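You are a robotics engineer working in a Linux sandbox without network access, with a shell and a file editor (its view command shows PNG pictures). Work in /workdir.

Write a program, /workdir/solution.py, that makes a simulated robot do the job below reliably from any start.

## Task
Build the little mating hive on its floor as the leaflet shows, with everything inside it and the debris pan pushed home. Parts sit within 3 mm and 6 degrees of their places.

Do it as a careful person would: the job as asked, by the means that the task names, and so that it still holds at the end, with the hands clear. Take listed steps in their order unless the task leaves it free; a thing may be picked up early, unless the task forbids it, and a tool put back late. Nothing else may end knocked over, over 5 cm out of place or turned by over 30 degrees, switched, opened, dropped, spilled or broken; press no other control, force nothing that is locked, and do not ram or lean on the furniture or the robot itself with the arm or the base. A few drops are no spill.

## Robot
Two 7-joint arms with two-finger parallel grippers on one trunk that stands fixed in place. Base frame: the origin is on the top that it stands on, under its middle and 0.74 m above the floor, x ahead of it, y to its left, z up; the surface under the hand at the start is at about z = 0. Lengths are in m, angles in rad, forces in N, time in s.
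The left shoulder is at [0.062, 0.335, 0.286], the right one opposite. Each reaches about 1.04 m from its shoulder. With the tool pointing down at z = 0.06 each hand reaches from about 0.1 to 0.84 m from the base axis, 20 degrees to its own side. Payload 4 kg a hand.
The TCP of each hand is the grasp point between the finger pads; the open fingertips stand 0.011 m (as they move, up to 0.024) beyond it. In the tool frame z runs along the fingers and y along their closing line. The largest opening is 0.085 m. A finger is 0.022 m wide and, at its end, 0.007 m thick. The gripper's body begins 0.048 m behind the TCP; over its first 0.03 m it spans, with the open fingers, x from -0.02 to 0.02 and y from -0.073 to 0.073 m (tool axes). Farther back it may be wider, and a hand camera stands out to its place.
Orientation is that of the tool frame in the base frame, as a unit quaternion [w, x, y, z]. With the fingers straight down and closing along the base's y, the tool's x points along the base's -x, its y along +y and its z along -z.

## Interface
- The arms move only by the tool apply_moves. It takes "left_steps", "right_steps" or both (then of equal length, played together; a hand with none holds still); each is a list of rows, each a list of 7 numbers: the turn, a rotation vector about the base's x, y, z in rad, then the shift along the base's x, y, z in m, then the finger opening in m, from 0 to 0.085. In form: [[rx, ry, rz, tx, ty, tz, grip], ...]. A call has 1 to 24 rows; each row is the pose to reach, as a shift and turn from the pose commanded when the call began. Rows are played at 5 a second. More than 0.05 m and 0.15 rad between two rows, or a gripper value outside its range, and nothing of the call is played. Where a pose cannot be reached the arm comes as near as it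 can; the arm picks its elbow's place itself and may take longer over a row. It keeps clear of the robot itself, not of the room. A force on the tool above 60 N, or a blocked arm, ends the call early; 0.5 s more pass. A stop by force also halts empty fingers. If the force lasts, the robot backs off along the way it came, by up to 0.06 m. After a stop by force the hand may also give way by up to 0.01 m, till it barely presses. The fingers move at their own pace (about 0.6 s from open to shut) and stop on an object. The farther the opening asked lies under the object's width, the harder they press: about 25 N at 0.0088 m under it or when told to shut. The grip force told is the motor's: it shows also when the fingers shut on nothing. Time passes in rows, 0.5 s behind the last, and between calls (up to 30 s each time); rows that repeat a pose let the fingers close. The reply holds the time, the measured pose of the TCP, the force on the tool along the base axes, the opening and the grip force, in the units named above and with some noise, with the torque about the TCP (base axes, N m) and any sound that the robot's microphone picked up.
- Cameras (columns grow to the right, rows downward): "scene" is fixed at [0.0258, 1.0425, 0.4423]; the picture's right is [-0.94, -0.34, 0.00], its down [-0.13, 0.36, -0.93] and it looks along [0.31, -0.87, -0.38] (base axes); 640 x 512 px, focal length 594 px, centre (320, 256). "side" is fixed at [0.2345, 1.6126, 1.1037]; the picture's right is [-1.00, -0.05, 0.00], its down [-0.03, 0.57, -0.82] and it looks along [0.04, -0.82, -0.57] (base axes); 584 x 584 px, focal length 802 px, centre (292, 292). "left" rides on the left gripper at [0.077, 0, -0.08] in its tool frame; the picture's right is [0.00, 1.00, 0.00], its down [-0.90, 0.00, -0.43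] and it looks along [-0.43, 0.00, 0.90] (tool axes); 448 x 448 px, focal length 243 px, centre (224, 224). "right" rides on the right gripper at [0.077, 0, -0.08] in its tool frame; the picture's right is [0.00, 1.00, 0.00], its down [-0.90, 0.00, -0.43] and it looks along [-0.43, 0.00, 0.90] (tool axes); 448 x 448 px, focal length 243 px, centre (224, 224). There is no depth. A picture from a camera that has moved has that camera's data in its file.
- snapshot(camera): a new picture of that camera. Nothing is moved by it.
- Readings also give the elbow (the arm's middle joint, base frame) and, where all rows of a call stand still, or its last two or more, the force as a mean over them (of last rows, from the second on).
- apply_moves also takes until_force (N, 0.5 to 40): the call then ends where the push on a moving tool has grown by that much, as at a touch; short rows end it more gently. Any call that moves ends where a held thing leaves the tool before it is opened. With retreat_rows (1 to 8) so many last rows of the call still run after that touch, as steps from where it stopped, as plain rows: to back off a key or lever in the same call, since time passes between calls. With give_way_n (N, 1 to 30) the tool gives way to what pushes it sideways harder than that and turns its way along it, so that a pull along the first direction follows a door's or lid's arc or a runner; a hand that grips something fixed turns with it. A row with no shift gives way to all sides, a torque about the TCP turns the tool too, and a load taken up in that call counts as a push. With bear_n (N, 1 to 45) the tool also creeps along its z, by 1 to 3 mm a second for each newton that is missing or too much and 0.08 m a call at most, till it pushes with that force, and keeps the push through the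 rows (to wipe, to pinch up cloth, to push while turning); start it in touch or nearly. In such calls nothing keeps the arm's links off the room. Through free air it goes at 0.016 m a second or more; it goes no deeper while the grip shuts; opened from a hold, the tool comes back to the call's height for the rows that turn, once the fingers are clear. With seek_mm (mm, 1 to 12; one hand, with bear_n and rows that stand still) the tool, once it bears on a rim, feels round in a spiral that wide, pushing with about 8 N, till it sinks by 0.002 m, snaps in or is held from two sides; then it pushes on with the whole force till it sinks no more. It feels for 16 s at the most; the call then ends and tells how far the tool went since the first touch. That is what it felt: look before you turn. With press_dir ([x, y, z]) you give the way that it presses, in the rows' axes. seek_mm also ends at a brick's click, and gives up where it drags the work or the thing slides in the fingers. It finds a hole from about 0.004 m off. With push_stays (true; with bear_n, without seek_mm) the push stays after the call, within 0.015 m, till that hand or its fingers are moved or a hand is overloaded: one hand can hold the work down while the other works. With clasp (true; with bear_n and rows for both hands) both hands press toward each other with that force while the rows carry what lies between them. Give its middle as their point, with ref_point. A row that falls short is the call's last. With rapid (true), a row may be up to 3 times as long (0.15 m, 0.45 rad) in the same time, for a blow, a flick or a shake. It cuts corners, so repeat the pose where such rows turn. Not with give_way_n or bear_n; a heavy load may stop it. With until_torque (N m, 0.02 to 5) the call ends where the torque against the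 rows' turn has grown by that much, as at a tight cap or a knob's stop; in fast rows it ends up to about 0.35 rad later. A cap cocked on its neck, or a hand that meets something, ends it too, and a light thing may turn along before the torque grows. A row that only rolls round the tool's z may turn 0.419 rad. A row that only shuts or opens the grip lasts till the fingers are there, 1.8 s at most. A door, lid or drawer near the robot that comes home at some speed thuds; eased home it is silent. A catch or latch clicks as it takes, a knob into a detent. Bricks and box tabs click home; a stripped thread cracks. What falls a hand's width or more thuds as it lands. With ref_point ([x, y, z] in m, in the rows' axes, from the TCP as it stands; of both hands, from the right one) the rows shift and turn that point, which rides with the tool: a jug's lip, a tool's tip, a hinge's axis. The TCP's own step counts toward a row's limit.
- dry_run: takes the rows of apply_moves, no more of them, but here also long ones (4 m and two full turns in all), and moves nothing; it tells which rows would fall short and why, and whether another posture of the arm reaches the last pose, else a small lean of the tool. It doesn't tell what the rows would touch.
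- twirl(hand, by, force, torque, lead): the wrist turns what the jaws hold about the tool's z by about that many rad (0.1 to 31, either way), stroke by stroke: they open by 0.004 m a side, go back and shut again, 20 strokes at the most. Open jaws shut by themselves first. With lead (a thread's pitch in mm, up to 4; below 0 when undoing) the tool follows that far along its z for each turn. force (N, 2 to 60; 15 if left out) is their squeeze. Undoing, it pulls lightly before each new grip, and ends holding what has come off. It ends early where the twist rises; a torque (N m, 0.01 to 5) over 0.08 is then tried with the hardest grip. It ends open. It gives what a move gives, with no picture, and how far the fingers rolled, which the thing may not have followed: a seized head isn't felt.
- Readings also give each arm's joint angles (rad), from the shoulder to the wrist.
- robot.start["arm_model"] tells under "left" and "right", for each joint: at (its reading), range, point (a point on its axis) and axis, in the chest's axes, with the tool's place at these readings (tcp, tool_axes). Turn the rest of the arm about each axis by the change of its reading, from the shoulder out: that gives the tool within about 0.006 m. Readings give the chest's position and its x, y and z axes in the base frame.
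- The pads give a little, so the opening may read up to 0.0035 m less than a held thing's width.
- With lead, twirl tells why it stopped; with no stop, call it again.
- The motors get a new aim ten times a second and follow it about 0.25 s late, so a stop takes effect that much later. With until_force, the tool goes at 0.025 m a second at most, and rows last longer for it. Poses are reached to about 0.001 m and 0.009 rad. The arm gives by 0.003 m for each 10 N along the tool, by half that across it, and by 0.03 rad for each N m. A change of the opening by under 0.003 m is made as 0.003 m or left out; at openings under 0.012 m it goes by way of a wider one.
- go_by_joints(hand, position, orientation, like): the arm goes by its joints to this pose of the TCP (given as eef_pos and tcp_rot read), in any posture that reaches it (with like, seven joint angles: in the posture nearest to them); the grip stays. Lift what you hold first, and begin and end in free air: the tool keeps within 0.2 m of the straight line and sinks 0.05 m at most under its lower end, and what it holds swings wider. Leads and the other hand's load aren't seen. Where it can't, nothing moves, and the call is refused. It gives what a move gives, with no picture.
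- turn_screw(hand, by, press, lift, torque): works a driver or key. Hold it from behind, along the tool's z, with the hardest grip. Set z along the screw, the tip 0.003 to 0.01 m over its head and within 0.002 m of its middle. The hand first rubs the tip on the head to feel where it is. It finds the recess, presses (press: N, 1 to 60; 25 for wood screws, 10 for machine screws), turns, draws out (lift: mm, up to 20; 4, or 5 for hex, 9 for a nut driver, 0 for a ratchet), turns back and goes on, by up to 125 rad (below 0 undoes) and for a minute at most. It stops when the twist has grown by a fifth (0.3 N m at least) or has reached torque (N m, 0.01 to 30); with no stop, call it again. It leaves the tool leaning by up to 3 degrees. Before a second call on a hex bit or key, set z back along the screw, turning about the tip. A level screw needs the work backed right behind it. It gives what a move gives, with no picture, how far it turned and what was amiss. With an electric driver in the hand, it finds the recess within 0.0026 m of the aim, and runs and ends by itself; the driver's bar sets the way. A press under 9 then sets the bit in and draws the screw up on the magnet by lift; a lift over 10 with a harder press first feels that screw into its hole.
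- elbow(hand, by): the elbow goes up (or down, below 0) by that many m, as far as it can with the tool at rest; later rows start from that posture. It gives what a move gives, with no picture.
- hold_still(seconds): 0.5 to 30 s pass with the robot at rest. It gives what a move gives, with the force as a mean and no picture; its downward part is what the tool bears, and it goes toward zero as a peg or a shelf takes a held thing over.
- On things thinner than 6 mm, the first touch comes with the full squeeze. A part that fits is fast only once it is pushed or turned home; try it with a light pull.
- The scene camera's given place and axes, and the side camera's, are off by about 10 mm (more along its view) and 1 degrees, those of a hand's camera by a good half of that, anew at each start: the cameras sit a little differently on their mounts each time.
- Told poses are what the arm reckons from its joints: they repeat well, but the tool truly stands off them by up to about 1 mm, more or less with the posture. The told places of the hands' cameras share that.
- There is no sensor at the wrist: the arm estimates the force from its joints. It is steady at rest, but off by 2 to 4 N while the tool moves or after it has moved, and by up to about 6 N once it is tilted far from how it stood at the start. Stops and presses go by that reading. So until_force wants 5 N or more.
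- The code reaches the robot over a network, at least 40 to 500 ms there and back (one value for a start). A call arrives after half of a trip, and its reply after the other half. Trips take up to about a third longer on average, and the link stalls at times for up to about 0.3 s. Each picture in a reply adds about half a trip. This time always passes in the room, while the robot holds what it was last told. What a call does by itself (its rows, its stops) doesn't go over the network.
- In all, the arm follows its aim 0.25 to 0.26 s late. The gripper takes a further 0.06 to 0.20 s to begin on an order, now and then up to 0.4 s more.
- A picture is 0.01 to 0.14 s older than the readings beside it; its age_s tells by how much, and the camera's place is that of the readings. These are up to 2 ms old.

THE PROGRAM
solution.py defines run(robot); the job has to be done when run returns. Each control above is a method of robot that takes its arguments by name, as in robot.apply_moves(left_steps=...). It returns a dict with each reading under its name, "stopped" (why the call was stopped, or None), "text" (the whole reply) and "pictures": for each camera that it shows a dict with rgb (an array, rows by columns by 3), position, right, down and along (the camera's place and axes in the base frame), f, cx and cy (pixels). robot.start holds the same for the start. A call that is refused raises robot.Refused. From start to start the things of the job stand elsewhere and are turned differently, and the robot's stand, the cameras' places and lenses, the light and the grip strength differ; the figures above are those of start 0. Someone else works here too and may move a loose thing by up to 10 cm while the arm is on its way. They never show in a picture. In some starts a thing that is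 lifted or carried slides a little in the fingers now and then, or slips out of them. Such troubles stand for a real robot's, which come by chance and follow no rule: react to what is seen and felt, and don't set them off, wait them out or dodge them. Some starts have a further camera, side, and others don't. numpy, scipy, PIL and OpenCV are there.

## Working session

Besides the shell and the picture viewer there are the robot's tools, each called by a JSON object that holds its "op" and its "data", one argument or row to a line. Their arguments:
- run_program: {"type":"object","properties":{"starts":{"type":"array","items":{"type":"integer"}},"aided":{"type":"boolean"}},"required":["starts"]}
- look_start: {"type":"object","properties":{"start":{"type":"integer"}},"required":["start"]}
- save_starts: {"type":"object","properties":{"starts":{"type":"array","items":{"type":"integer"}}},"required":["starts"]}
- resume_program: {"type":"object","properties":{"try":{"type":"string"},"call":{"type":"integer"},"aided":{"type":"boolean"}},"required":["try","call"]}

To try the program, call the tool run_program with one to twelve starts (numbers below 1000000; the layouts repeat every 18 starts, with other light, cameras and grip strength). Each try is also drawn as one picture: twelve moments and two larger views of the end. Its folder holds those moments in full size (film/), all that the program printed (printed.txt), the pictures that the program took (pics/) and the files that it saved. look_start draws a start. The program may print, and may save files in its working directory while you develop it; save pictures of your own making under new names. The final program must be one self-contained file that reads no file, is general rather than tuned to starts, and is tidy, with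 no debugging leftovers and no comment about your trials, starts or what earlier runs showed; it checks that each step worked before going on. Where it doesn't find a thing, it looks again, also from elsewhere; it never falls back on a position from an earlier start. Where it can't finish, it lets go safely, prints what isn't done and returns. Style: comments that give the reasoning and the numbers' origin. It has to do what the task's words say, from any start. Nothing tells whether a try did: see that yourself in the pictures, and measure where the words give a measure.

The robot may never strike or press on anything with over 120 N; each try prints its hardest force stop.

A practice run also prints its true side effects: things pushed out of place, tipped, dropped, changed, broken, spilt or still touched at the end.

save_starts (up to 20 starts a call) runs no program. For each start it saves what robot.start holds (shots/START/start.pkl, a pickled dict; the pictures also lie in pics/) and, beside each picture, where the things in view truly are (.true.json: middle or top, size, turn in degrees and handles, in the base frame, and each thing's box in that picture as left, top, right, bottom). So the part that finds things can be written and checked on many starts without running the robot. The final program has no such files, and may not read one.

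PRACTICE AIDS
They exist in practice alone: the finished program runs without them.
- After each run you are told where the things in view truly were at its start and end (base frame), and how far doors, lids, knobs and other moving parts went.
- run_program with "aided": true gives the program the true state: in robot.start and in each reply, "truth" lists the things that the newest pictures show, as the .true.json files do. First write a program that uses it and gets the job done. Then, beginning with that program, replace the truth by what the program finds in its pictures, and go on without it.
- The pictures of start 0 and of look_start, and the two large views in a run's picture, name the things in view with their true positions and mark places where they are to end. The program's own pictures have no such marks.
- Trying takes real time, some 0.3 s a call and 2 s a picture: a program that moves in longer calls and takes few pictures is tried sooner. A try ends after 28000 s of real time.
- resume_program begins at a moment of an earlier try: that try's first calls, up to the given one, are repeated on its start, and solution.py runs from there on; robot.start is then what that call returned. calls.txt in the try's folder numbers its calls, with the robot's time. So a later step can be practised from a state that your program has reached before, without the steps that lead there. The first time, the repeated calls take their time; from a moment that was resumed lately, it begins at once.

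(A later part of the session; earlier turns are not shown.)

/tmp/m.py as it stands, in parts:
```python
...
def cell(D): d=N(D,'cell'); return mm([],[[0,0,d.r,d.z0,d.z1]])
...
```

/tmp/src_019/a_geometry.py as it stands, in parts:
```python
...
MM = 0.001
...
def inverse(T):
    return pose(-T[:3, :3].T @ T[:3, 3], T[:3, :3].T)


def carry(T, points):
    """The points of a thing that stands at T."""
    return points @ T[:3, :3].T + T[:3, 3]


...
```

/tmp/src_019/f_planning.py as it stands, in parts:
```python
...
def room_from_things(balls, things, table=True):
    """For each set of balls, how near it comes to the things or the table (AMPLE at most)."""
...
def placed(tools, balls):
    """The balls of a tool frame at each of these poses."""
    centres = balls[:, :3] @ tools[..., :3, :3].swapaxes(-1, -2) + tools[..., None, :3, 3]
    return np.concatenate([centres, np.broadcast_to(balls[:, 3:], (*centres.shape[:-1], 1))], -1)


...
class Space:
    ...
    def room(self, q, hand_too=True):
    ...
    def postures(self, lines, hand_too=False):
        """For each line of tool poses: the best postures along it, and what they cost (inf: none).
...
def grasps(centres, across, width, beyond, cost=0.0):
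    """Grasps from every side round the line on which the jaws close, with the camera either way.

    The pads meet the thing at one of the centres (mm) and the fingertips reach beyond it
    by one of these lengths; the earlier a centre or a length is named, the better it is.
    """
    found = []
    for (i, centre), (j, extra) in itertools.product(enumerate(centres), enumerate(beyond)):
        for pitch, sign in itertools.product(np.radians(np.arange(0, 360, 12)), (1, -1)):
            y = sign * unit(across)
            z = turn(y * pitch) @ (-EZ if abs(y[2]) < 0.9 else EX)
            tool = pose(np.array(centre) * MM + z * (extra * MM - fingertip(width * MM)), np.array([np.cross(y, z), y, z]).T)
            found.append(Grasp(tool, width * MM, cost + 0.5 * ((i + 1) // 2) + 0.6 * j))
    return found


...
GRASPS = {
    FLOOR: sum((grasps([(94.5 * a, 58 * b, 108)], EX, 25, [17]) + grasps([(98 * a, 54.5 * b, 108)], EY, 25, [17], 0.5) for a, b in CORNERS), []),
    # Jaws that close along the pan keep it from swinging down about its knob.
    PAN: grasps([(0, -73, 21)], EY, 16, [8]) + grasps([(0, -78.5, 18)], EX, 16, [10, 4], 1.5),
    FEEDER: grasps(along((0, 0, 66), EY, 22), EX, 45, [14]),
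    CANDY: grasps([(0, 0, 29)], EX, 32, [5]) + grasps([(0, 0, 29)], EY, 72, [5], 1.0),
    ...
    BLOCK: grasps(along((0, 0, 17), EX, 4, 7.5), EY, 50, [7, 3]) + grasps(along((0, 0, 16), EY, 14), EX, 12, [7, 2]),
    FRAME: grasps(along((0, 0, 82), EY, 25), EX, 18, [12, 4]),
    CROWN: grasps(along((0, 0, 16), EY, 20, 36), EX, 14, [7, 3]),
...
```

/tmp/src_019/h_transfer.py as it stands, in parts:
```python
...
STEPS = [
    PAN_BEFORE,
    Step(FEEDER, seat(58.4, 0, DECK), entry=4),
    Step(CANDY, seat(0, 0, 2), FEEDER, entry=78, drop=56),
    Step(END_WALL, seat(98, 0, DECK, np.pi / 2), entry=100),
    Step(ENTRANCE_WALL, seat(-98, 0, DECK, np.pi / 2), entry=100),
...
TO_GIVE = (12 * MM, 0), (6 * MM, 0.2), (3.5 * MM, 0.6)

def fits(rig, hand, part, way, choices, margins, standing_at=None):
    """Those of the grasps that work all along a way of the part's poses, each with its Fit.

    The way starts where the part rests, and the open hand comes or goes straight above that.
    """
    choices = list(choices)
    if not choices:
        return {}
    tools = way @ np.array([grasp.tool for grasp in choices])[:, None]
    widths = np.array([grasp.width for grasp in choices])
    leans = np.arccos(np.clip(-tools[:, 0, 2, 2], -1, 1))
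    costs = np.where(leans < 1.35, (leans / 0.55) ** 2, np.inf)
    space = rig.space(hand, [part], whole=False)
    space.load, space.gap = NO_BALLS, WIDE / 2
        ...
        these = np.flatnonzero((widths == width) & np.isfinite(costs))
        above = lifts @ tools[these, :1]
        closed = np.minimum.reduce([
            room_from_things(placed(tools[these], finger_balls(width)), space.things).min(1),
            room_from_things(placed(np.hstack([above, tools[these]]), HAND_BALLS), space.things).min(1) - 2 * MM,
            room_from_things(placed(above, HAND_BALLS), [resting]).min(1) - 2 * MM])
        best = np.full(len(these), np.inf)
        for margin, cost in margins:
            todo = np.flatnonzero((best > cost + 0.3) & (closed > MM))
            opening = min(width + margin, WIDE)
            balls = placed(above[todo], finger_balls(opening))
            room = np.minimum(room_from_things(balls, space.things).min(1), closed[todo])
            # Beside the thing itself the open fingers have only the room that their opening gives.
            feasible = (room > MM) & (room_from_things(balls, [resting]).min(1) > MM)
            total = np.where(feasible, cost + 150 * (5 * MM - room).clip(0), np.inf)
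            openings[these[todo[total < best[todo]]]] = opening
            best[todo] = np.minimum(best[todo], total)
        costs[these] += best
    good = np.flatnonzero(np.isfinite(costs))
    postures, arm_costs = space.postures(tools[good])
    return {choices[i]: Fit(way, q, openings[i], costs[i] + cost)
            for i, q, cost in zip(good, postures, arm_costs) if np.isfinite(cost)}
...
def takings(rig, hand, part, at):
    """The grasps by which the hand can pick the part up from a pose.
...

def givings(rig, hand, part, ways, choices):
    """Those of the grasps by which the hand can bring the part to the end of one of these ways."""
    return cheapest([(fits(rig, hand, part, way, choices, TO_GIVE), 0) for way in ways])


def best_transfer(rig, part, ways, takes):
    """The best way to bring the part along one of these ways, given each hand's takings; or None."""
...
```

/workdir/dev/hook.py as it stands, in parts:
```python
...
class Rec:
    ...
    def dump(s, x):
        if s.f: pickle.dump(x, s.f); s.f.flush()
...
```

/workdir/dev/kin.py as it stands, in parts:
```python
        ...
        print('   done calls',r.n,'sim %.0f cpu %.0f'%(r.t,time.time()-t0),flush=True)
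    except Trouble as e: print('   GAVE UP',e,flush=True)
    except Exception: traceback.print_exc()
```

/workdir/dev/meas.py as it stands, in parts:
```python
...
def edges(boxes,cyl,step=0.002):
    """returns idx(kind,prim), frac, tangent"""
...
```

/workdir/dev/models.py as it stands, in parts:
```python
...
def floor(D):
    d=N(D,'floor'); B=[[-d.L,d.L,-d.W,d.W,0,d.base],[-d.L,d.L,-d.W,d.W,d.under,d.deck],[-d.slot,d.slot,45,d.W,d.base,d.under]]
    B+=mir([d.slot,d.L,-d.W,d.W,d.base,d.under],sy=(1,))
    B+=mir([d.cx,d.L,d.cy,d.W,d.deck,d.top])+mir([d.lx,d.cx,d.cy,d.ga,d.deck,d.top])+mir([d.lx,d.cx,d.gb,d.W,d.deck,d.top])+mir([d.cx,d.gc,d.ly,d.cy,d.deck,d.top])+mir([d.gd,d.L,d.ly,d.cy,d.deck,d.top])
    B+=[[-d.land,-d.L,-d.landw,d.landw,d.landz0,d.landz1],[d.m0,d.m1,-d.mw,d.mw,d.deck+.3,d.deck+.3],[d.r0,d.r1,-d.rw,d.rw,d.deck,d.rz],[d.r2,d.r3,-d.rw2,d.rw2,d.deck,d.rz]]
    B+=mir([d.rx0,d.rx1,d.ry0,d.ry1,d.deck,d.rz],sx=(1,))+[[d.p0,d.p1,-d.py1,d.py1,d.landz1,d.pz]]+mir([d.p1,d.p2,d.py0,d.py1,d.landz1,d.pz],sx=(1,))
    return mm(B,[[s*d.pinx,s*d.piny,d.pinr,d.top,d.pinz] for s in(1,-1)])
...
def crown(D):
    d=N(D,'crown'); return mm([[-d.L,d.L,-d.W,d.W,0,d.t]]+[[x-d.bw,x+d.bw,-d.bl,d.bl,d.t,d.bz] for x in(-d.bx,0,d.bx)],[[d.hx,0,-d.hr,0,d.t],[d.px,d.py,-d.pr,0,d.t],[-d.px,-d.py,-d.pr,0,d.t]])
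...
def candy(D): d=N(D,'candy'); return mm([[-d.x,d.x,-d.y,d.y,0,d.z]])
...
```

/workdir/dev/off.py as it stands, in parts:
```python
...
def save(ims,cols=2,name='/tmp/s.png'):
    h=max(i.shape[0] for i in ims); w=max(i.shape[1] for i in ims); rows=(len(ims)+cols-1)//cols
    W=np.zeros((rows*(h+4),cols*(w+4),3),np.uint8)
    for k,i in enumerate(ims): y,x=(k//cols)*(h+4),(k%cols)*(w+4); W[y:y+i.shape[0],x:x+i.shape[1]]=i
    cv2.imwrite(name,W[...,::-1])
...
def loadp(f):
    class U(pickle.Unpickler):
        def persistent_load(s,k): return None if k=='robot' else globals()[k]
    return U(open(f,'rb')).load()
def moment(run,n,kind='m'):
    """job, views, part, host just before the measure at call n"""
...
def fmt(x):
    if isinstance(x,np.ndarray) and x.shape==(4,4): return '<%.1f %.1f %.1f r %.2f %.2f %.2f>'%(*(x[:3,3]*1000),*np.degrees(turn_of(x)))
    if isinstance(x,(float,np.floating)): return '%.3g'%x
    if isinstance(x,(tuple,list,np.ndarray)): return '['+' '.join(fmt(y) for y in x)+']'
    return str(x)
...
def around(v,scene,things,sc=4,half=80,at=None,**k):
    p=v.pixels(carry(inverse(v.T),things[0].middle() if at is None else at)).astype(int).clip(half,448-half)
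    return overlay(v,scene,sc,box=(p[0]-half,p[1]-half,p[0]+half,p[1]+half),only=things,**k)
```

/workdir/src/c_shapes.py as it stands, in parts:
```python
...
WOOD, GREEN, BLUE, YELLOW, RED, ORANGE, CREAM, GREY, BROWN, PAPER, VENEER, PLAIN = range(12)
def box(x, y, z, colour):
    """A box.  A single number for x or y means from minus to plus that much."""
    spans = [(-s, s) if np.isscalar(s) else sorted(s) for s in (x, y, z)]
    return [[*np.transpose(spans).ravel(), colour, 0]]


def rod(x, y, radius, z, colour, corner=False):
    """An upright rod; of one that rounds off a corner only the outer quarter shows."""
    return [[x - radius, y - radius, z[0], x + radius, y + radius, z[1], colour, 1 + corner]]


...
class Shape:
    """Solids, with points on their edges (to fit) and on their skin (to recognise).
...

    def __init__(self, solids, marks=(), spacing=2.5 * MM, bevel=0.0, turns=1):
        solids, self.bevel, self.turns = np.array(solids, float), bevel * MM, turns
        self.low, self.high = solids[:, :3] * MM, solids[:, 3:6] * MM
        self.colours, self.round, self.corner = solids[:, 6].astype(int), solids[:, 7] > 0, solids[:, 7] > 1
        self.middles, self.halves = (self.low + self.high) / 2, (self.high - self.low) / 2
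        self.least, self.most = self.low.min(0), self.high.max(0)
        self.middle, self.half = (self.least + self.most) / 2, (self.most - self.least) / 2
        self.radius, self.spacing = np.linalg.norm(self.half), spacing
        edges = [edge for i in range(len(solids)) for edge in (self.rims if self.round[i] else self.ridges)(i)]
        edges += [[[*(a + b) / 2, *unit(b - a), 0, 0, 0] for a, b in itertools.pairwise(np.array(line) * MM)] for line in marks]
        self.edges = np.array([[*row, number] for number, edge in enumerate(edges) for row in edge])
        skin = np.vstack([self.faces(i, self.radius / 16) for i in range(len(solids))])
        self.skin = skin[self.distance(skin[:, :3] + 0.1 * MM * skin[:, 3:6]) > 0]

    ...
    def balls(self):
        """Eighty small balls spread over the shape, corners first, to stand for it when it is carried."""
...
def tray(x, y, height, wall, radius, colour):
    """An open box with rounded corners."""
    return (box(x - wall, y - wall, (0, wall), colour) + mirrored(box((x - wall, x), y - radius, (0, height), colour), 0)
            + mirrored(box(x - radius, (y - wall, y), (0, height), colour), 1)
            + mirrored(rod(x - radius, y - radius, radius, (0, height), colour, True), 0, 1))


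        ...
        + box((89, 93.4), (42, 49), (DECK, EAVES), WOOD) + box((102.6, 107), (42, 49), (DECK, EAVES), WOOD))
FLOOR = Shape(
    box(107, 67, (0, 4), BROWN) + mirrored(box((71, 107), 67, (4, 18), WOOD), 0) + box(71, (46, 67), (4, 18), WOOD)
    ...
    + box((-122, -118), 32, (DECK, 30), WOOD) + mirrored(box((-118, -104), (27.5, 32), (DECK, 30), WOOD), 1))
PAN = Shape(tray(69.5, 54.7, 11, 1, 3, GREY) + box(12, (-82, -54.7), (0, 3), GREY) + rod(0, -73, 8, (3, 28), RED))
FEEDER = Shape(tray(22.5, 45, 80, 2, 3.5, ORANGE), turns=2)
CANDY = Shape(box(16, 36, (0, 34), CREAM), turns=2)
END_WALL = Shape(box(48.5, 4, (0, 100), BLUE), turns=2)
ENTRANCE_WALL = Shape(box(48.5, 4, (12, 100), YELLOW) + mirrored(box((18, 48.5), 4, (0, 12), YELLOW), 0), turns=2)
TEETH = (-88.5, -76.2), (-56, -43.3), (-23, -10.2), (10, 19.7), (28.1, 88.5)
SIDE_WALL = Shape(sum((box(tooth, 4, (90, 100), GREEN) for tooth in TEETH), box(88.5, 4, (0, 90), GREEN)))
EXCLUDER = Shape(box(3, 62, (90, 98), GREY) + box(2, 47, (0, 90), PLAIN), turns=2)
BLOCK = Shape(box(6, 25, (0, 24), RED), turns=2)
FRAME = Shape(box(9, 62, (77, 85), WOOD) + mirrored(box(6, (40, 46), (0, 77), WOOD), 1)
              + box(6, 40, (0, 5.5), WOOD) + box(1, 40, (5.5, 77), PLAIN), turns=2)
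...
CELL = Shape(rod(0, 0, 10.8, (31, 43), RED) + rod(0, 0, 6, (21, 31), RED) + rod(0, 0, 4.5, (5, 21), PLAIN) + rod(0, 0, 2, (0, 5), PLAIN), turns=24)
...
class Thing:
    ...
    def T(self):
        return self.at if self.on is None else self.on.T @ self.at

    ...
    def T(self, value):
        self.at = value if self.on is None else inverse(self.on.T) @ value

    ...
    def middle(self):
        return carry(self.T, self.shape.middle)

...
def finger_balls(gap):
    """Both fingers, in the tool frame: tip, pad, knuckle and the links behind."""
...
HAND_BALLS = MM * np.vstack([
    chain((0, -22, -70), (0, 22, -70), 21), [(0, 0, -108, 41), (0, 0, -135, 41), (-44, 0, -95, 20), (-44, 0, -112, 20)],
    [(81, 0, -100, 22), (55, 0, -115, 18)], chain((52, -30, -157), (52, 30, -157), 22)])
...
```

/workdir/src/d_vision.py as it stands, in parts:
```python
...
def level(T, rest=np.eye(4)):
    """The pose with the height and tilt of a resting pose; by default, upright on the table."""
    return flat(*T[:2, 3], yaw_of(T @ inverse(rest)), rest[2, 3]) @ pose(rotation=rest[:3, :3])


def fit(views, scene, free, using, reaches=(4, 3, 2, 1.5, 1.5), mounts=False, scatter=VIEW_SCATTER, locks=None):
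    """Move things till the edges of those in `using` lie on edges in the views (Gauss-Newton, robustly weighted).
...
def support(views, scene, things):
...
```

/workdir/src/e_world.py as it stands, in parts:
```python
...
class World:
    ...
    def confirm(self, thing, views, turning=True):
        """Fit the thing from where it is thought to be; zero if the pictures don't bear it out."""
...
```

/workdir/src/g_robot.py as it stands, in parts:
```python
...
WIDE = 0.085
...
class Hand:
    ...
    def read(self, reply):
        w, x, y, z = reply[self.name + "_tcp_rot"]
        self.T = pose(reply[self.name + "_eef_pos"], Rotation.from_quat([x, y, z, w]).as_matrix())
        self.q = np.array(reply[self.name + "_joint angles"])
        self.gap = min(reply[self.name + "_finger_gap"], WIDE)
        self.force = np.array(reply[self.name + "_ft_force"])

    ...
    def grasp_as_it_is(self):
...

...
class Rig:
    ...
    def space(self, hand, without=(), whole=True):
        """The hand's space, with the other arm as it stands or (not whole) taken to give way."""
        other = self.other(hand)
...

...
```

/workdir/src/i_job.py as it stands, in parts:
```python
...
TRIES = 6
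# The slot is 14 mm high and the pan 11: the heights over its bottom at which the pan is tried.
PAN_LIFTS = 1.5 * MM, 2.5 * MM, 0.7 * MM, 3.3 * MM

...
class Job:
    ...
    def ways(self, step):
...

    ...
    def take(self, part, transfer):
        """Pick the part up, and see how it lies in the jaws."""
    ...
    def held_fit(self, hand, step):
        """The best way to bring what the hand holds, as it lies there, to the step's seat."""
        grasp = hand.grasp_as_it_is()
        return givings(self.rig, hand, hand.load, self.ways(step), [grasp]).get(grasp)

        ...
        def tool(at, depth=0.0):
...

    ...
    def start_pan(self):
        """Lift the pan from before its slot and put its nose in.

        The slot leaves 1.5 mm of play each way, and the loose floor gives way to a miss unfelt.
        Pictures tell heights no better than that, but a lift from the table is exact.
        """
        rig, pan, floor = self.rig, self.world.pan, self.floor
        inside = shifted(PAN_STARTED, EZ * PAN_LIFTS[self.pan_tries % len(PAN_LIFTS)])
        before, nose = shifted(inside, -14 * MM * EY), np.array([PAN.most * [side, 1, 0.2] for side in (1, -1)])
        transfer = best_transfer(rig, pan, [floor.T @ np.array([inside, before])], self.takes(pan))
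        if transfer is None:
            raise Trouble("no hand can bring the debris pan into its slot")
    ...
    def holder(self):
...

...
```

```bash
cd /workdir && python3 - <<'E'
p='src/c_shapes.py'; s=open(p).read()
import re
for nm,b in dict(FEEDER=.3,CANDY=.8,END_WALL=.45,ENTRANCE_WALL=.45,BLOCK=.9,FRAME=.15).items():
    i=s.index('\n'+nm+' = Shape('); j=s.index(', turns=',i); s=s[:j]+', bevel=%g'%b+s[j:]
s=s.replace("box(88.5, 4, (0, 90), GREEN)))","box(88.5, 4, (0, 90), GREEN)), bevel=0.25)")
open(p,'w').write(s)
E
cat > /tmp/b.py <<'E'
exec(open('/workdir/dev/off.py').read())
records=functools.lru_cache(4)(records); M=[]
for run in ['019_start1','019_start4','019_start17']:
    for f in sorted(glob.glob(f'/workdir/runs/{run}/l_*.pkl')):
        n=int(os.path.basename(f)[2:-4])
        if n>100: continue
        job,V,part,host=moment(run,n,'l')
        if part.shape is PAN and job.world.confirm(part,V,False): M.append((job.world,V,part,level(part.T)))
print(len(M))
for h,w,x,y,b in [(11,1,69.5,54.7,0),(12,1,69.5,54.7,0),(12,1.5,69.5,54.7,0),(12,2,69.5,54.7,0),(11,1.5,69.5,54.7,0),(12,1.5,69.5,54.7,.4),(12,1.5,70,55,.4),(12,2,70,55,.5),(12,1.2,69.5,54.5,.2),(13,1.5,69.5,54.5,.2)]:
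    sh=Shape(tray(x,y,h,w,3,GREY)+box(12,(-82,-y),(0,3),GREY)+rod(0,-73,8,(3,28),RED),bevel=b); o=[]
    for W,V,t,T0 in M:
        t.shape=sh; t.T=T0; V[0].slip=np.zeros(6)
        fit(V,W.scene,{t:np.array([.002,.002,.05,.005,.005,.02])},[t],(3,2,2,1.5,1.5,1.5),scatter=np.full(6,1e-5)); o.append((t.T[2,3]*1000,support(V,W.scene,[t]).edges))
    print(h,w,x,y,b,np.mean(o,0).round(3),np.std(o,0).round(2))
ims=[]
for W,V,t,T0 in M[:6]:
    t.shape=PAN; t.T=T0; ims.append(around(V[0],W.scene,[t],3,110,mask=False))
save(ims[:4],2)
E
python3 /tmp/b.py
```

```text
15
11 1 69.5 54.7 0 [0.79  0.771] [0.77 0.04]
12 1 69.5 54.7 0 [0.309 0.766] [0.49 0.04]
12 1.5 69.5 54.7 0 [0.966 0.756] [0.55 0.05]
12 2 69.5 54.7 0 [1.752 0.746] [0.93 0.07]
11 1.5 69.5 54.7 0 [1.05  0.745] [0.66 0.06]
12 1.5 69.5 54.7 0.4 [0.781 0.773] [0.58 0.05]
12 1.5 70 55 0.4 [0.001 0.777] [0.47 0.04]
12 2 70 55 0.5 [0.556 0.767] [0.61 0.05]
12 1.2 69.5 54.5 0.2 [0.736 0.771] [0.57 0.04]
13 1.5 69.5 54.5 0.2 [1.029 0.77 ] [0.37 0.04]
```

```bash
cd /workdir && sed -i 's/PAN = Shape(tray(69.5, 54.7, 11, 1, 3, GREY)/PAN = Shape(tray(69.5, 54.7, 12, 1, 3, GREY)/' src/c_shapes.py && cat > /tmp/b.py <<'E'
exec(open('/workdir/dev/off.py').read())
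job,V,part,host=moment('019_start1',594); W=job.world; hand=job.holder(); st=STEPS[9]
for t in W.scene:
    if t.on is W.floor: print(t.name,fmt(t.at))
print(fmt(hand.grasp.tool),fmt(inverse(part.at)))
for g in (hand.grasp,hand.grasp_as_it_is()):
  for way in job.ways(st):
    tools=way@g.tool
    for t in W.scene:
        if t.on is W.floor or t is W.floor:
            r=[room_from_things(placed(tools[:1],finger_balls(w)),[t])[0]*1000 for w in (.018,.0215,.024)]+[room_from_things(placed(tools[:1],HAND_BALLS),[t])[0]*1000]
            if min(r)<8: print('  ',t.name,np.round(r,1))
E
python3 /tmp/b.py; grep -n "finger" -i /workdir/dev/base.py | head
```

```text
debris pan <1.2 -9.0 3.3 r 0.70 0.23 0.26>
feeder <58.7 0.0 26.7 r 0.01 0.55 -0.13>
candy <57.8 0.5 28.0 r 0.25 0.56 -178.90>
entrance wall <-97.1 0.2 25.5 r 0.07 0.12 90.09>
end wall <97.8 -0.6 25.7 r 0.42 0.21 90.66>
side wall <0.0 58.2 26.0 r 0.15 0.12 0.08>
side wall <-0.4 -58.5 25.9 r 0.01 -0.05 0.06>
excluder <24.3 -0.2 27.0 r 0.10 -0.72 0.52>
entrance block <-108.8 -0.4 27.1 r 0.10 0.11 0.05>
<0.0 0.0 102.9 r 127.28 -127.28 0.00> <0.0 0.1 102.6 r -127.24 127.24 0.09>
   excluder [ 1.8  1.   0.7 50. ]
   excluder [ 1.8  1.   0.7 50. ]
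   excluder [ 1.6  0.8  0.5 50. ]
   excluder [ 1.6  0.8  0.5 50. ]
```

```bash
cd /workdir && python3 - <<'E'
p='src/h_transfer.py'; s=open(p).read()
s=s.replace('''def fits(rig, hand, part, way, choices, margins, standing_at=None):''','''def fits(rig, hand, part, way, choices, margins, standing_at=None, least=1.5 * MM):''')
s=s.replace('''    The way starts where the part rests, and the open hand comes or goes straight above that.
''','''    The way starts where the part rests, and the open hand comes or goes straight above that.
    least is the room that the fingers must have.
''')
s=s.replace("(closed > MM))","(closed > least))").replace("feasible = (room > MM) &","feasible = (room > least) &")
s=s.replace('''def givings(rig, hand, part, ways, choices):''','''def givings(rig, hand, part, ways, choices, **limits):''').replace("choices, TO_GIVE), 0)","choices, TO_GIVE, **limits), 0)")
open(p,'w').write(s)
p='src/i_job.py'; s=open(p).read()
s=s.replace("self.ways(step), [grasp]).get(grasp)","self.ways(step), [grasp], least=-0.5 * MM).get(grasp)")
s=s.replace("The slot is 14 mm high and the pan 11:","The slot is 14 mm high and the pan 12:").replace("PAN_LIFTS = 1.5 * MM, 2.5 * MM, 0.7 * MM, 3.3 * MM","PAN_LIFTS = 1.4 * MM, 2.2 * MM, 0.6 * MM, 3 * MM").replace("The slot leaves 1.5 mm of play","The slot leaves 1 mm of play")
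open(p,'w').write(s)
p='src/f_planning.py'; s=open(p).read()
s=s.replace("EX, 18, [12, 4])","EX, 18, [12, 8, 4])").replace("cost + 0.5 * ((i + 1) // 2) + 0.6 * j))","cost + 0.5 * ((i + 1) // 2) + 75 * MM * (beyond[0] - extra)))")
s=s.replace("by one of these lengths; the earlier a centre or a length is named, the better it is.","by one of these lengths; the earlier a centre is named and the longer the length, the better.")
s=s.replace("for (i, centre), (j, extra) in itertools.product(enumerate(centres), enumerate(beyond)):","for (i, centre), extra in itertools.product(enumerate(centres), beyond):")
open(p,'w').write(s)
p='dev/kin.py'; s=open(p).read()
s=s.replace("except Trouble as e: print('   GAVE UP',e,flush=True)","except Trouble as e: print('   GAVE UP',e,flush=True); savep(job,f'/tmp/kin{L}.pkl')")
open(p,'w').write(s)
open('dev/off.py','a').write('''
def savep(job,name):
    shapes={k:v for k,v in globals().items() if isinstance(v,Shape)}
    class P(pickle.Pickler):
        def persistent_id(s,o):
            if isinstance(o,(KinRobot,FakeRobot)): return 'robot'
            if isinstance(o,Shape):
                for k,v in shapes.items():
                    if v is o: return k
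            if isinstance(o,type) and globals().get(o.__name__) is o: return o.__name__
    with open(name,'wb') as f: P(f).dump(job)
def plan_view(job,extra=(),sc=700):
    """top view of the scene"""
    im=np.full((int(1.5*sc),int(1.8*sc),3),255,np.uint8); P=lambda p:(int((0.9-p[1])*sc),int((1.15-p[0])*sc))
    for t in job.world.scene+[job.world.table]:
        for p in carry(t.T,t.shape.edges[:,:3]): cv2.circle(im,P(p),0,(0,0,0))
        cv2.putText(im,t.name[:9],P(t.middle()),0,.35,(0,0,200))
    for h in job.rig.hands:
        for b in h.balls(True): cv2.circle(im,P(b),int(b[3]*sc),(200,0,0) if h.name=='left' else (0,150,0))
    for b in extra: cv2.circle(im,P(b),int(b[3]*sc),(200,0,200))
    return im
''')
E
(python3 dev/kin.py "[3,7]" v > /tmp/k0.txt 2>&1 &  python3 dev/kin.py "[10,11]" v > /tmp/k1.txt 2>&1 ; wait; cat /tmp/k0.txt /tmp/k1.txt | cut -c1-120 | uniq | grep -B2 "TROUBLE\|GAVE\|==\|done")
```

```text
== 3
--
    TAKE frame right lean 12.0 [  0.      -4.3369 102.4036] [-1. -0. -0.] open 42.0 cost 2.6
    TAKE crown board right lean 0.0 [ 0.      0.     33.9649] [-1. -0. -0.] open 38.0 cost 0.1
    TROUBLE no hand can bring the queen cell to its place
   GAVE UP no hand can bring the queen cell to its place
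== 7
--
    TAKE feeder left lean 0.0 [ 0.      0.     74.2471] [1. 0. 0.] open 69.0 cost 0.1
    TAKE candy right lean 0.0 [ 0.      0.     47.9285] [1. 0. 0.] open 56.0 cost 0.6
    TROUBLE no free route for the right arm
    TAKE candy right lean 0.0 [ 0.      0.     47.9285] [1. 0. 0.] open 56.0 cost 0.6
    TROUBLE no free route for the right arm
    TAKE candy right lean 0.0 [ 0.      0.     47.9285] [1. 0. 0.] open 56.0 cost 0.6
    TROUBLE no free route for the right arm
    TAKE candy right lean 0.0 [ 0.      0.     47.9285] [1. 0. 0.] open 56.0 cost 0.6
    TROUBLE no free route for the right arm
    TAKE candy right lean 0.0 [ 0.      0.     47.9285] [1. 0. 0.] open 56.0 cost 0.6
    TROUBLE no free route for the right arm
    TAKE candy right lean 0.0 [ 0.      0.     47.9285] [1. 0. 0.] open 56.0 cost 0.6
    TROUBLE no free route for the right arm
   GAVE UP no free route for the right arm
== 10
--
    TAKE frame left lean 0.0 [  0.      25.     102.8595] [1. 0. 0.] open 42.0 cost 2.2
    TAKE crown board left lean 0.0 [ 0.      0.     33.9649] [1. 0. 0.] open 38.0 cost 0.3
    TROUBLE no hand can bring the queen cell to its place
   GAVE UP no hand can bring the queen cell to its place
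== 11
--
    TAKE feeder left lean 24.0 [ 0.     -3.3544 73.5341] [-1. -0. -0.] open 69.0 cost 2.2
    TAKE candy left lean 0.0 [ 0.      0.     47.9285] [1. 0. 0.] open 56.0 cost 1.0
    TROUBLE no free route for the left arm
    TAKE candy left lean 0.0 [ 0.      0.     47.9285] [1. 0. 0.] open 56.0 cost 1.0
    TROUBLE no free route for the left arm
    TAKE candy left lean 0.0 [ 0.      0.     47.9285] [1. 0. 0.] open 56.0 cost 1.0
    TROUBLE no free route for the left arm
    TAKE candy left lean 0.0 [ 0.      0.     47.9285] [1. 0. 0.] open 56.0 cost 1.0
    TROUBLE no free route for the left arm
    TAKE candy left lean 0.0 [ 0.      0.     47.9285] [1. 0. 0.] open 56.0 cost 1.0
    TROUBLE no free route for the left arm
    TAKE candy left lean 0.0 [ 0.      0.     47.9285] [1. 0. 0.] open 56.0 cost 1.0
    TROUBLE no free route for the left arm
   GAVE UP no free route for the left arm
```

```bash
cd /workdir && cat > /tmp/b.py <<'E'
exec(open('/workdir/dev/off.py').read())
ims=[]
for L in (3,10):
    job=loadp(f'/tmp/kin{L}.pkl'); W=job.world; st=STEPS[13]
    print(L,'cell',fmt(W.cell.T),'floor',fmt(W.floor.T),'crown',fmt(W.crown.at))
    for h in job.rig.hands:
        t=takings(job.rig,h,W.cell,W.cell.T); g=givings(job.rig,h,W.cell,job.ways(st),GRASPS[CELL])
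        lean=lambda T:sorted({round(np.degrees(np.arccos(-x.tool[2,2]))) for x in T})
        print('  ',h.name,len(t),lean(t),len(g),lean(g))
    ims.append(plan_view(job,sc=450))
for L in (7,11):
    job=loadp(f'/tmp/kin{L}.pkl'); W=job.world; rig=job.rig
    takes=job.takes(W.candy); tr=best_transfer(rig,W.candy,job.ways(STEPS[2]),takes); h=tr.hand; sp=rig.space(h); goal=tr.take.postures[-1]
    print(L,h.name,'candy',fmt(W.candy.T),'q',fmt(h.q),'goal',fmt(goal),'rooms',fmt(sp.room(np.array([h.q,goal]))*1000))
    q=np.linspace(h.q,goal,15); print('   ',fmt(sp.room(q)*1000))
    ims.append(plan_view(job,h.arm.balls(goal,WIDE)[0],sc=450))
save(ims,2)
E
python3 /tmp/b.py
```

```text
3 cell <-122.0 -56.0 0.0 r 0.00 0.00 43.00> floor <450.0 -125.0 0.0 r 0.00 0.00 30.00> crown <-0.0 0.0 126.0 r 0.00 0.00 -0.00>
   left 19 [24, 36, 48] 24 [0]
   right 15 [24, 36, 48, 60, 72] 24 [0]
10 cell <34.0 425.0 0.0 r 0.00 0.00 92.00> floor <223.2 5.6 0.0 r -0.00 -0.00 -141.00> crown <-0.0 -0.0 126.0 r 0.00 0.00 0.00>
   left 76 [36, 48, 60, 72] 24 [0]
   right 0 [] 24 [0]
7 right candy <-138.0 194.0 0.0 r 0.00 0.00 -42.00> q [0.15 0.956 0.000339 1.04 -0.609 1.68 0.129] goal [1.93 0.678 3.96e-05 1.24 3.37e-05 1.23 -1.09] rooms [42 42]
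    [42 42 42 37.3 27.9 23.1 42 42 42 27.1 -11.6 -43 -77.6 -24 42]
11 left candy <-2.0 -112.0 0.0 r -0.00 -0.00 -152.00> q [-0.1 0.605 0.000347 1.54 -0.0235 1.41 -0.048] goal [1.71 0.432 0.00041 1.67 -0.000205 1.03 -0.625] rooms [42 42]
    [42 42 42 33.7 35.7 42 42 17.2 -22.7 -63.6 -54.8 -57.4 -25.1 10.3 42]
```

```bash
cd /workdir && wc -l src/*.py dev/*.py dev/*.sh && cat dev/cfg.txt && nproc && free -g
```

```text
    87 src/a_geometry.py
   115 src/b_arm.py
   262 src/c_shapes.py
   470 src/d_vision.py
   165 src/e_world.py
   202 src/f_planning.py
   237 src/g_robot.py
   193 src/h_transfer.py
   591 src/i_job.py
    44 dev/base.py
    20 dev/bev.py
    24 dev/col.py
    14 dev/colplot.py
    50 dev/exp.py
    61 dev/hook.py
    22 dev/kin.py
    30 dev/layouts.py
   170 dev/meas.py
    12 dev/mo.py
    47 dev/models.py
   172 dev/off.py
    20 dev/pics.py
    22 dev/replay.py
    13 dev/sheet.py
    21 dev/sv.py
    22 dev/tail.py
    18 dev/tr.py
     3 dev/mk.sh
     5 dev/n.sh
     3 dev/s.sh
  3115 total
{'upto':15}
2
               total        used        free      shared  buff/cache   available
Mem:               3           0           3           0           0           3
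Swap:              0           0           0
```

```bash
cd /workdir && cat src/a_geometry.py src/b_arm.py
```

```text
import collections
import contextlib
import functools
import itertools
import math

import cv2
import numpy as np
from scipy import ndimage
from scipy.sparse.csgraph import dijkstra
from scipy.spatial.transform import Rotation

# ----------------------------------------------------------------------------
# Poses.  A pose is a 4 x 4 matrix; lengths are in metres, angles in radians.
# ----------------------------------------------------------------------------
MM = 0.001
EX, EY, EZ = np.eye(3)
HANDS = ("left", "right")


def unit(v):
    v = np.asarray(v, float)
    return v / np.linalg.norm(v, axis=-1, keepdims=True)


def turn(vector):
    """The rotation matrix of a rotation vector."""
    return cv2.Rodrigues(np.asarray(vector, float))[0]


def turn_of(rotation):
    """The rotation vector of a rotation matrix."""
    return Rotation.from_matrix(rotation[:3, :3]).as_rotvec()


def pose(place=(0, 0, 0), rotation=None):
    out = np.eye(4)
    out[:3, 3] = place
    if rotation is not None:
        out[:3, :3] = rotation
    return out


def flat(x, y, yaw=0.0, z=0.0):
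    """The pose of an upright thing."""
    return pose((x, y, z), turn(EZ * yaw))


def inverse(T):
    return pose(-T[:3, :3].T @ T[:3, 3], T[:3, :3].T)


def carry(T, points):
    """The points of a thing that stands at T."""
    return points @ T[:3, :3].T + T[:3, 3]


def shifted(T, by):
    """T moved along the outer axes."""
    return pose(T[:3, 3] + by, T[:3, :3])


def nudge(step):
    """The small motion [turn, shift] as a pose."""
    return pose(step[3:], turn(step[:3]))


def yaw_of(T):
    return math.atan2(T[1, 0], T[0, 0])


def wrap(angle):
    return (angle + np.pi) % (2 * np.pi) - np.pi


def apart(A, B):
    """The distance and the angle between two poses."""
    cosine = (np.trace(A[:3, :3].T @ B[:3, :3]) - 1) / 2
    return np.linalg.norm(A[:3, 3] - B[:3, 3]), math.acos(min(1.0, max(-1.0, cosine)))


def between(A, B, share):
    """The pose that lies this share of the straight way from A to B."""
    way = turn_of(B[:3, :3] @ A[:3, :3].T)
    return pose(A[:3, 3] + share * (B[:3, 3] - A[:3, 3]), turn(share * way) @ A[:3, :3])


# ----------------------------------------------------------------------------
# The arms.  All functions work on stacks of postures at once.
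# ----------------------------------------------------------------------------
def spins(axis, angles):
    """Rotation matrices about one axis, by Rodrigues' formula."""
    K = np.cross(np.eye(3), axis)
    angles = np.asarray(angles, float)[..., None, None]
    return np.eye(3) + np.sin(angles) * K + (1 - np.cos(angles)) * (K @ K)


def euler_zyz(R, flipped):
    """The angles of Rz Ry Rz = R: the set with the small first turn, or the other."""
    angles = np.stack([np.arctan2(R[:, 1, 2], R[:, 0, 2]), np.arccos(np.clip(R[:, 2, 2], -1, 1)),
                       np.arctan2(R[:, 2, 1], -R[:, 2, 0])], 1)
    other = wrap(angles * [1, -1, 1] + [np.pi, 0, np.pi])
    return np.where(flipped(angles)[:, None], other, angles)


class Arm:
    """The kinematics of one arm, from the model that the robot tells."""

    def __init__(self, start, hand):
        model = start["arm_model"][hand]
        chest = pose(start["chest position"], np.array(start["chest axes"]).T)
        points = carry(chest, np.array(model["point"]))
        axes = unit(np.array(model["axis"]) @ chest[:3, :3].T)
        tool = chest @ pose(model["tcp"], Rotation.from_matrix(np.array(model["tool_axes"]).T).as_matrix())
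        # Turn every joint back to zero, where the arm stands straight up.
        for j in reversed(range(7)):
            R = turn(-model["at"][j] * axes[j])
            back = pose(points[j] - R @ points[j], R)
            points[j + 1:], axes[j + 1:], tool = carry(back, points[j + 1:]), axes[j + 1:] @ R.T, back @ tool
        self.points, self.axes, self.straight = points, axes, tool
        self.signs = np.sign(axes.sum(1))
        self.low, self.high = np.array(model["range"]).T
        self.shoulder = np.array([*points[0, :2], points[1, 2]])
        self.upper, self.fore, self.wrist = np.diff([*points[[1, 3, 5], 2], tool[2, 3]])
        # Column, upper arm, forearm and wrist, each with the link that carries it; the
        # joints between them are thicker.  The flange lies 0.15 m behind the TCP.
        shoulder, elbow, wrist = (np.array([points[j - 1, 0], points[j - 1, 1] / 2 + points[j + 1, 1] / 2, points[j, 2]]) for j in (1, 3, 5))
        limbs = [(0, chain([*points[0, :2], 0.02], shoulder, 0.050)), (0, chain(shoulder, shoulder, 0.062)),
                 (1, chain(shoulder, elbow, 0.051)[1:-1]), (2, chain(elbow, elbow, 0.062)),
                 (3, chain(elbow, wrist, 0.047)[1:-1]), (4, chain(wrist, wrist, 0.052)),
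                 (5, chain(wrist, carry(tool, -0.16 * EZ), 0.042)[1:])]
        self.limbs = np.vstack([balls for _, balls in limbs])
        self.carriers = np.concatenate([[link] * len(balls) for link, balls in limbs])

    def links(self, q):
        """The motions of the seven links from the straight arm, and the tool's pose."""
        q = np.atleast_2d(q)
        out = np.zeros((len(q), 8, 4, 4))
        out[..., 3, 3] = 1
        for j in range(7):
            out[:, j, :3, :3] = R = spins(self.axes[j], q[:, j])
            out[:, j, :3, 3] = self.points[j] - R @ self.points[j]
            if j:
                out[:, j] = out[:, j - 1] @ out[:, j]
        out[:, 7] = out[:, 6] @ self.straight
        return out

    def tool(self, q):
        return self.links(q)[0, 7]

    def balls(self, q, gap, load=np.zeros((0, 4))):
        """For each posture the balls of the arm, then of the hand, then of its load."""
        links = self.links(q)
        hand = np.vstack([HAND_BALLS, finger_balls(gap), load])
        limbs = np.einsum("nbij,bj->nbi", links[:, self.carriers, :3], np.c_[self.limbs[:, :3], np.ones(len(self.limbs))])
        centres = np.concatenate([limbs, hand[:, :3] @ links[:, 7, :3, :3].swapaxes(1, 2) + links[:, 7, None, :3, 3]], 1)
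        return np.dstack([centres, np.tile(np.r_[self.limbs[:, 3], hand[:, 3]], (len(links), 1))])

    def settle(self, q, goals, rounds=6):
        """The postures near q that reach the goals (damped Newton steps), and which do."""
        q = np.array(q, float)
        for step in range(rounds + 1):
            links = self.links(q)
            tools = links[:, 7]
            miss = np.c_[goals[:, :3, 3] - tools[:, :3, 3],
                         0.3 * Rotation.from_matrix(goals[:, :3, :3] @ tools[:, :3, :3].swapaxes(-1, -2)).as_rotvec()]
            size = np.linalg.norm(miss, axis=1)
            if step == rounds or size.max() < 1e-5:
                return q, size < 2e-4
            axes = np.einsum("njab,jb->nja", links[:, :7, :3, :3], self.axes)
            points = np.einsum("njab,jb->nja", links[:, :7, :3, :3], self.points) + links[:, :7, :3, 3]
            J = np.concatenate([np.cross(axes, tools[:, None, :3, 3] - points), 0.3 * axes], 2)
            q += np.clip(J @ np.linalg.solve(J.swapaxes(-1, -2) @ J + 2e-5 * np.eye(6), miss[..., None]), -0.3, 0.3)[..., 0]

    def solve(self, goals, swivel, flip=False):
        """Postures for the goals with the elbow swung sideways from upright by swivel."""
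        goals = np.asarray(goals).reshape(-1, 4, 4)
        swivel = np.broadcast_to(swivel, len(goals))[:, None]
        reach = goals[:, :3, 3] - self.wrist * goals[:, :3, 2] - self.shoulder
        span = np.linalg.norm(reach, axis=1, keepdims=True)
        cosine = (span ** 2 - self.upper ** 2 - self.fore ** 2) / (2 * self.upper * self.fore)
        bend = np.arccos(np.clip(cosine, -0.99, 0.9999))
        lift = np.arctan2(self.fore * np.sin(bend), self.upper + self.fore * np.cos(bend))
        along = reach / span
        side = unit(np.cross(EZ, along) + 1e-9)
        out = np.cos(swivel) * np.cross(along, side) + np.sin(swivel) * side
        upper, hinge = np.cos(lift) * along + np.sin(lift) * out, np.cross(out, along)
        R = np.stack([np.cross(hinge, upper), hinge, upper], 2)
        shoulder = euler_zyz(R, lambda a: abs(a[:, 2]) > np.pi / 2)
        rest = (R @ spins(EY, bend[:, 0])).swapaxes(-1, -2) @ goals[:, :3, :3] @ self.straight[:3, :3].T
        wrist = euler_zyz(rest, lambda a: (abs(a[:, 0]) > np.pi / 2) != flip)
        q = np.c_[shoulder, bend, wrist] * self.signs
        good = (abs(cosine[:, 0]) < 1) & (self.slack(q) > -0.1)
        if good.any():
            q[good], good[good] = self.settle(q[good], goals[good])
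        return q, good & (self.slack(q) > 0.02)

    def slack(self, q):
        """How far the nearest joint is from its stop."""
        return np.minimum(q - self.low, self.high - q).min(-1)
```

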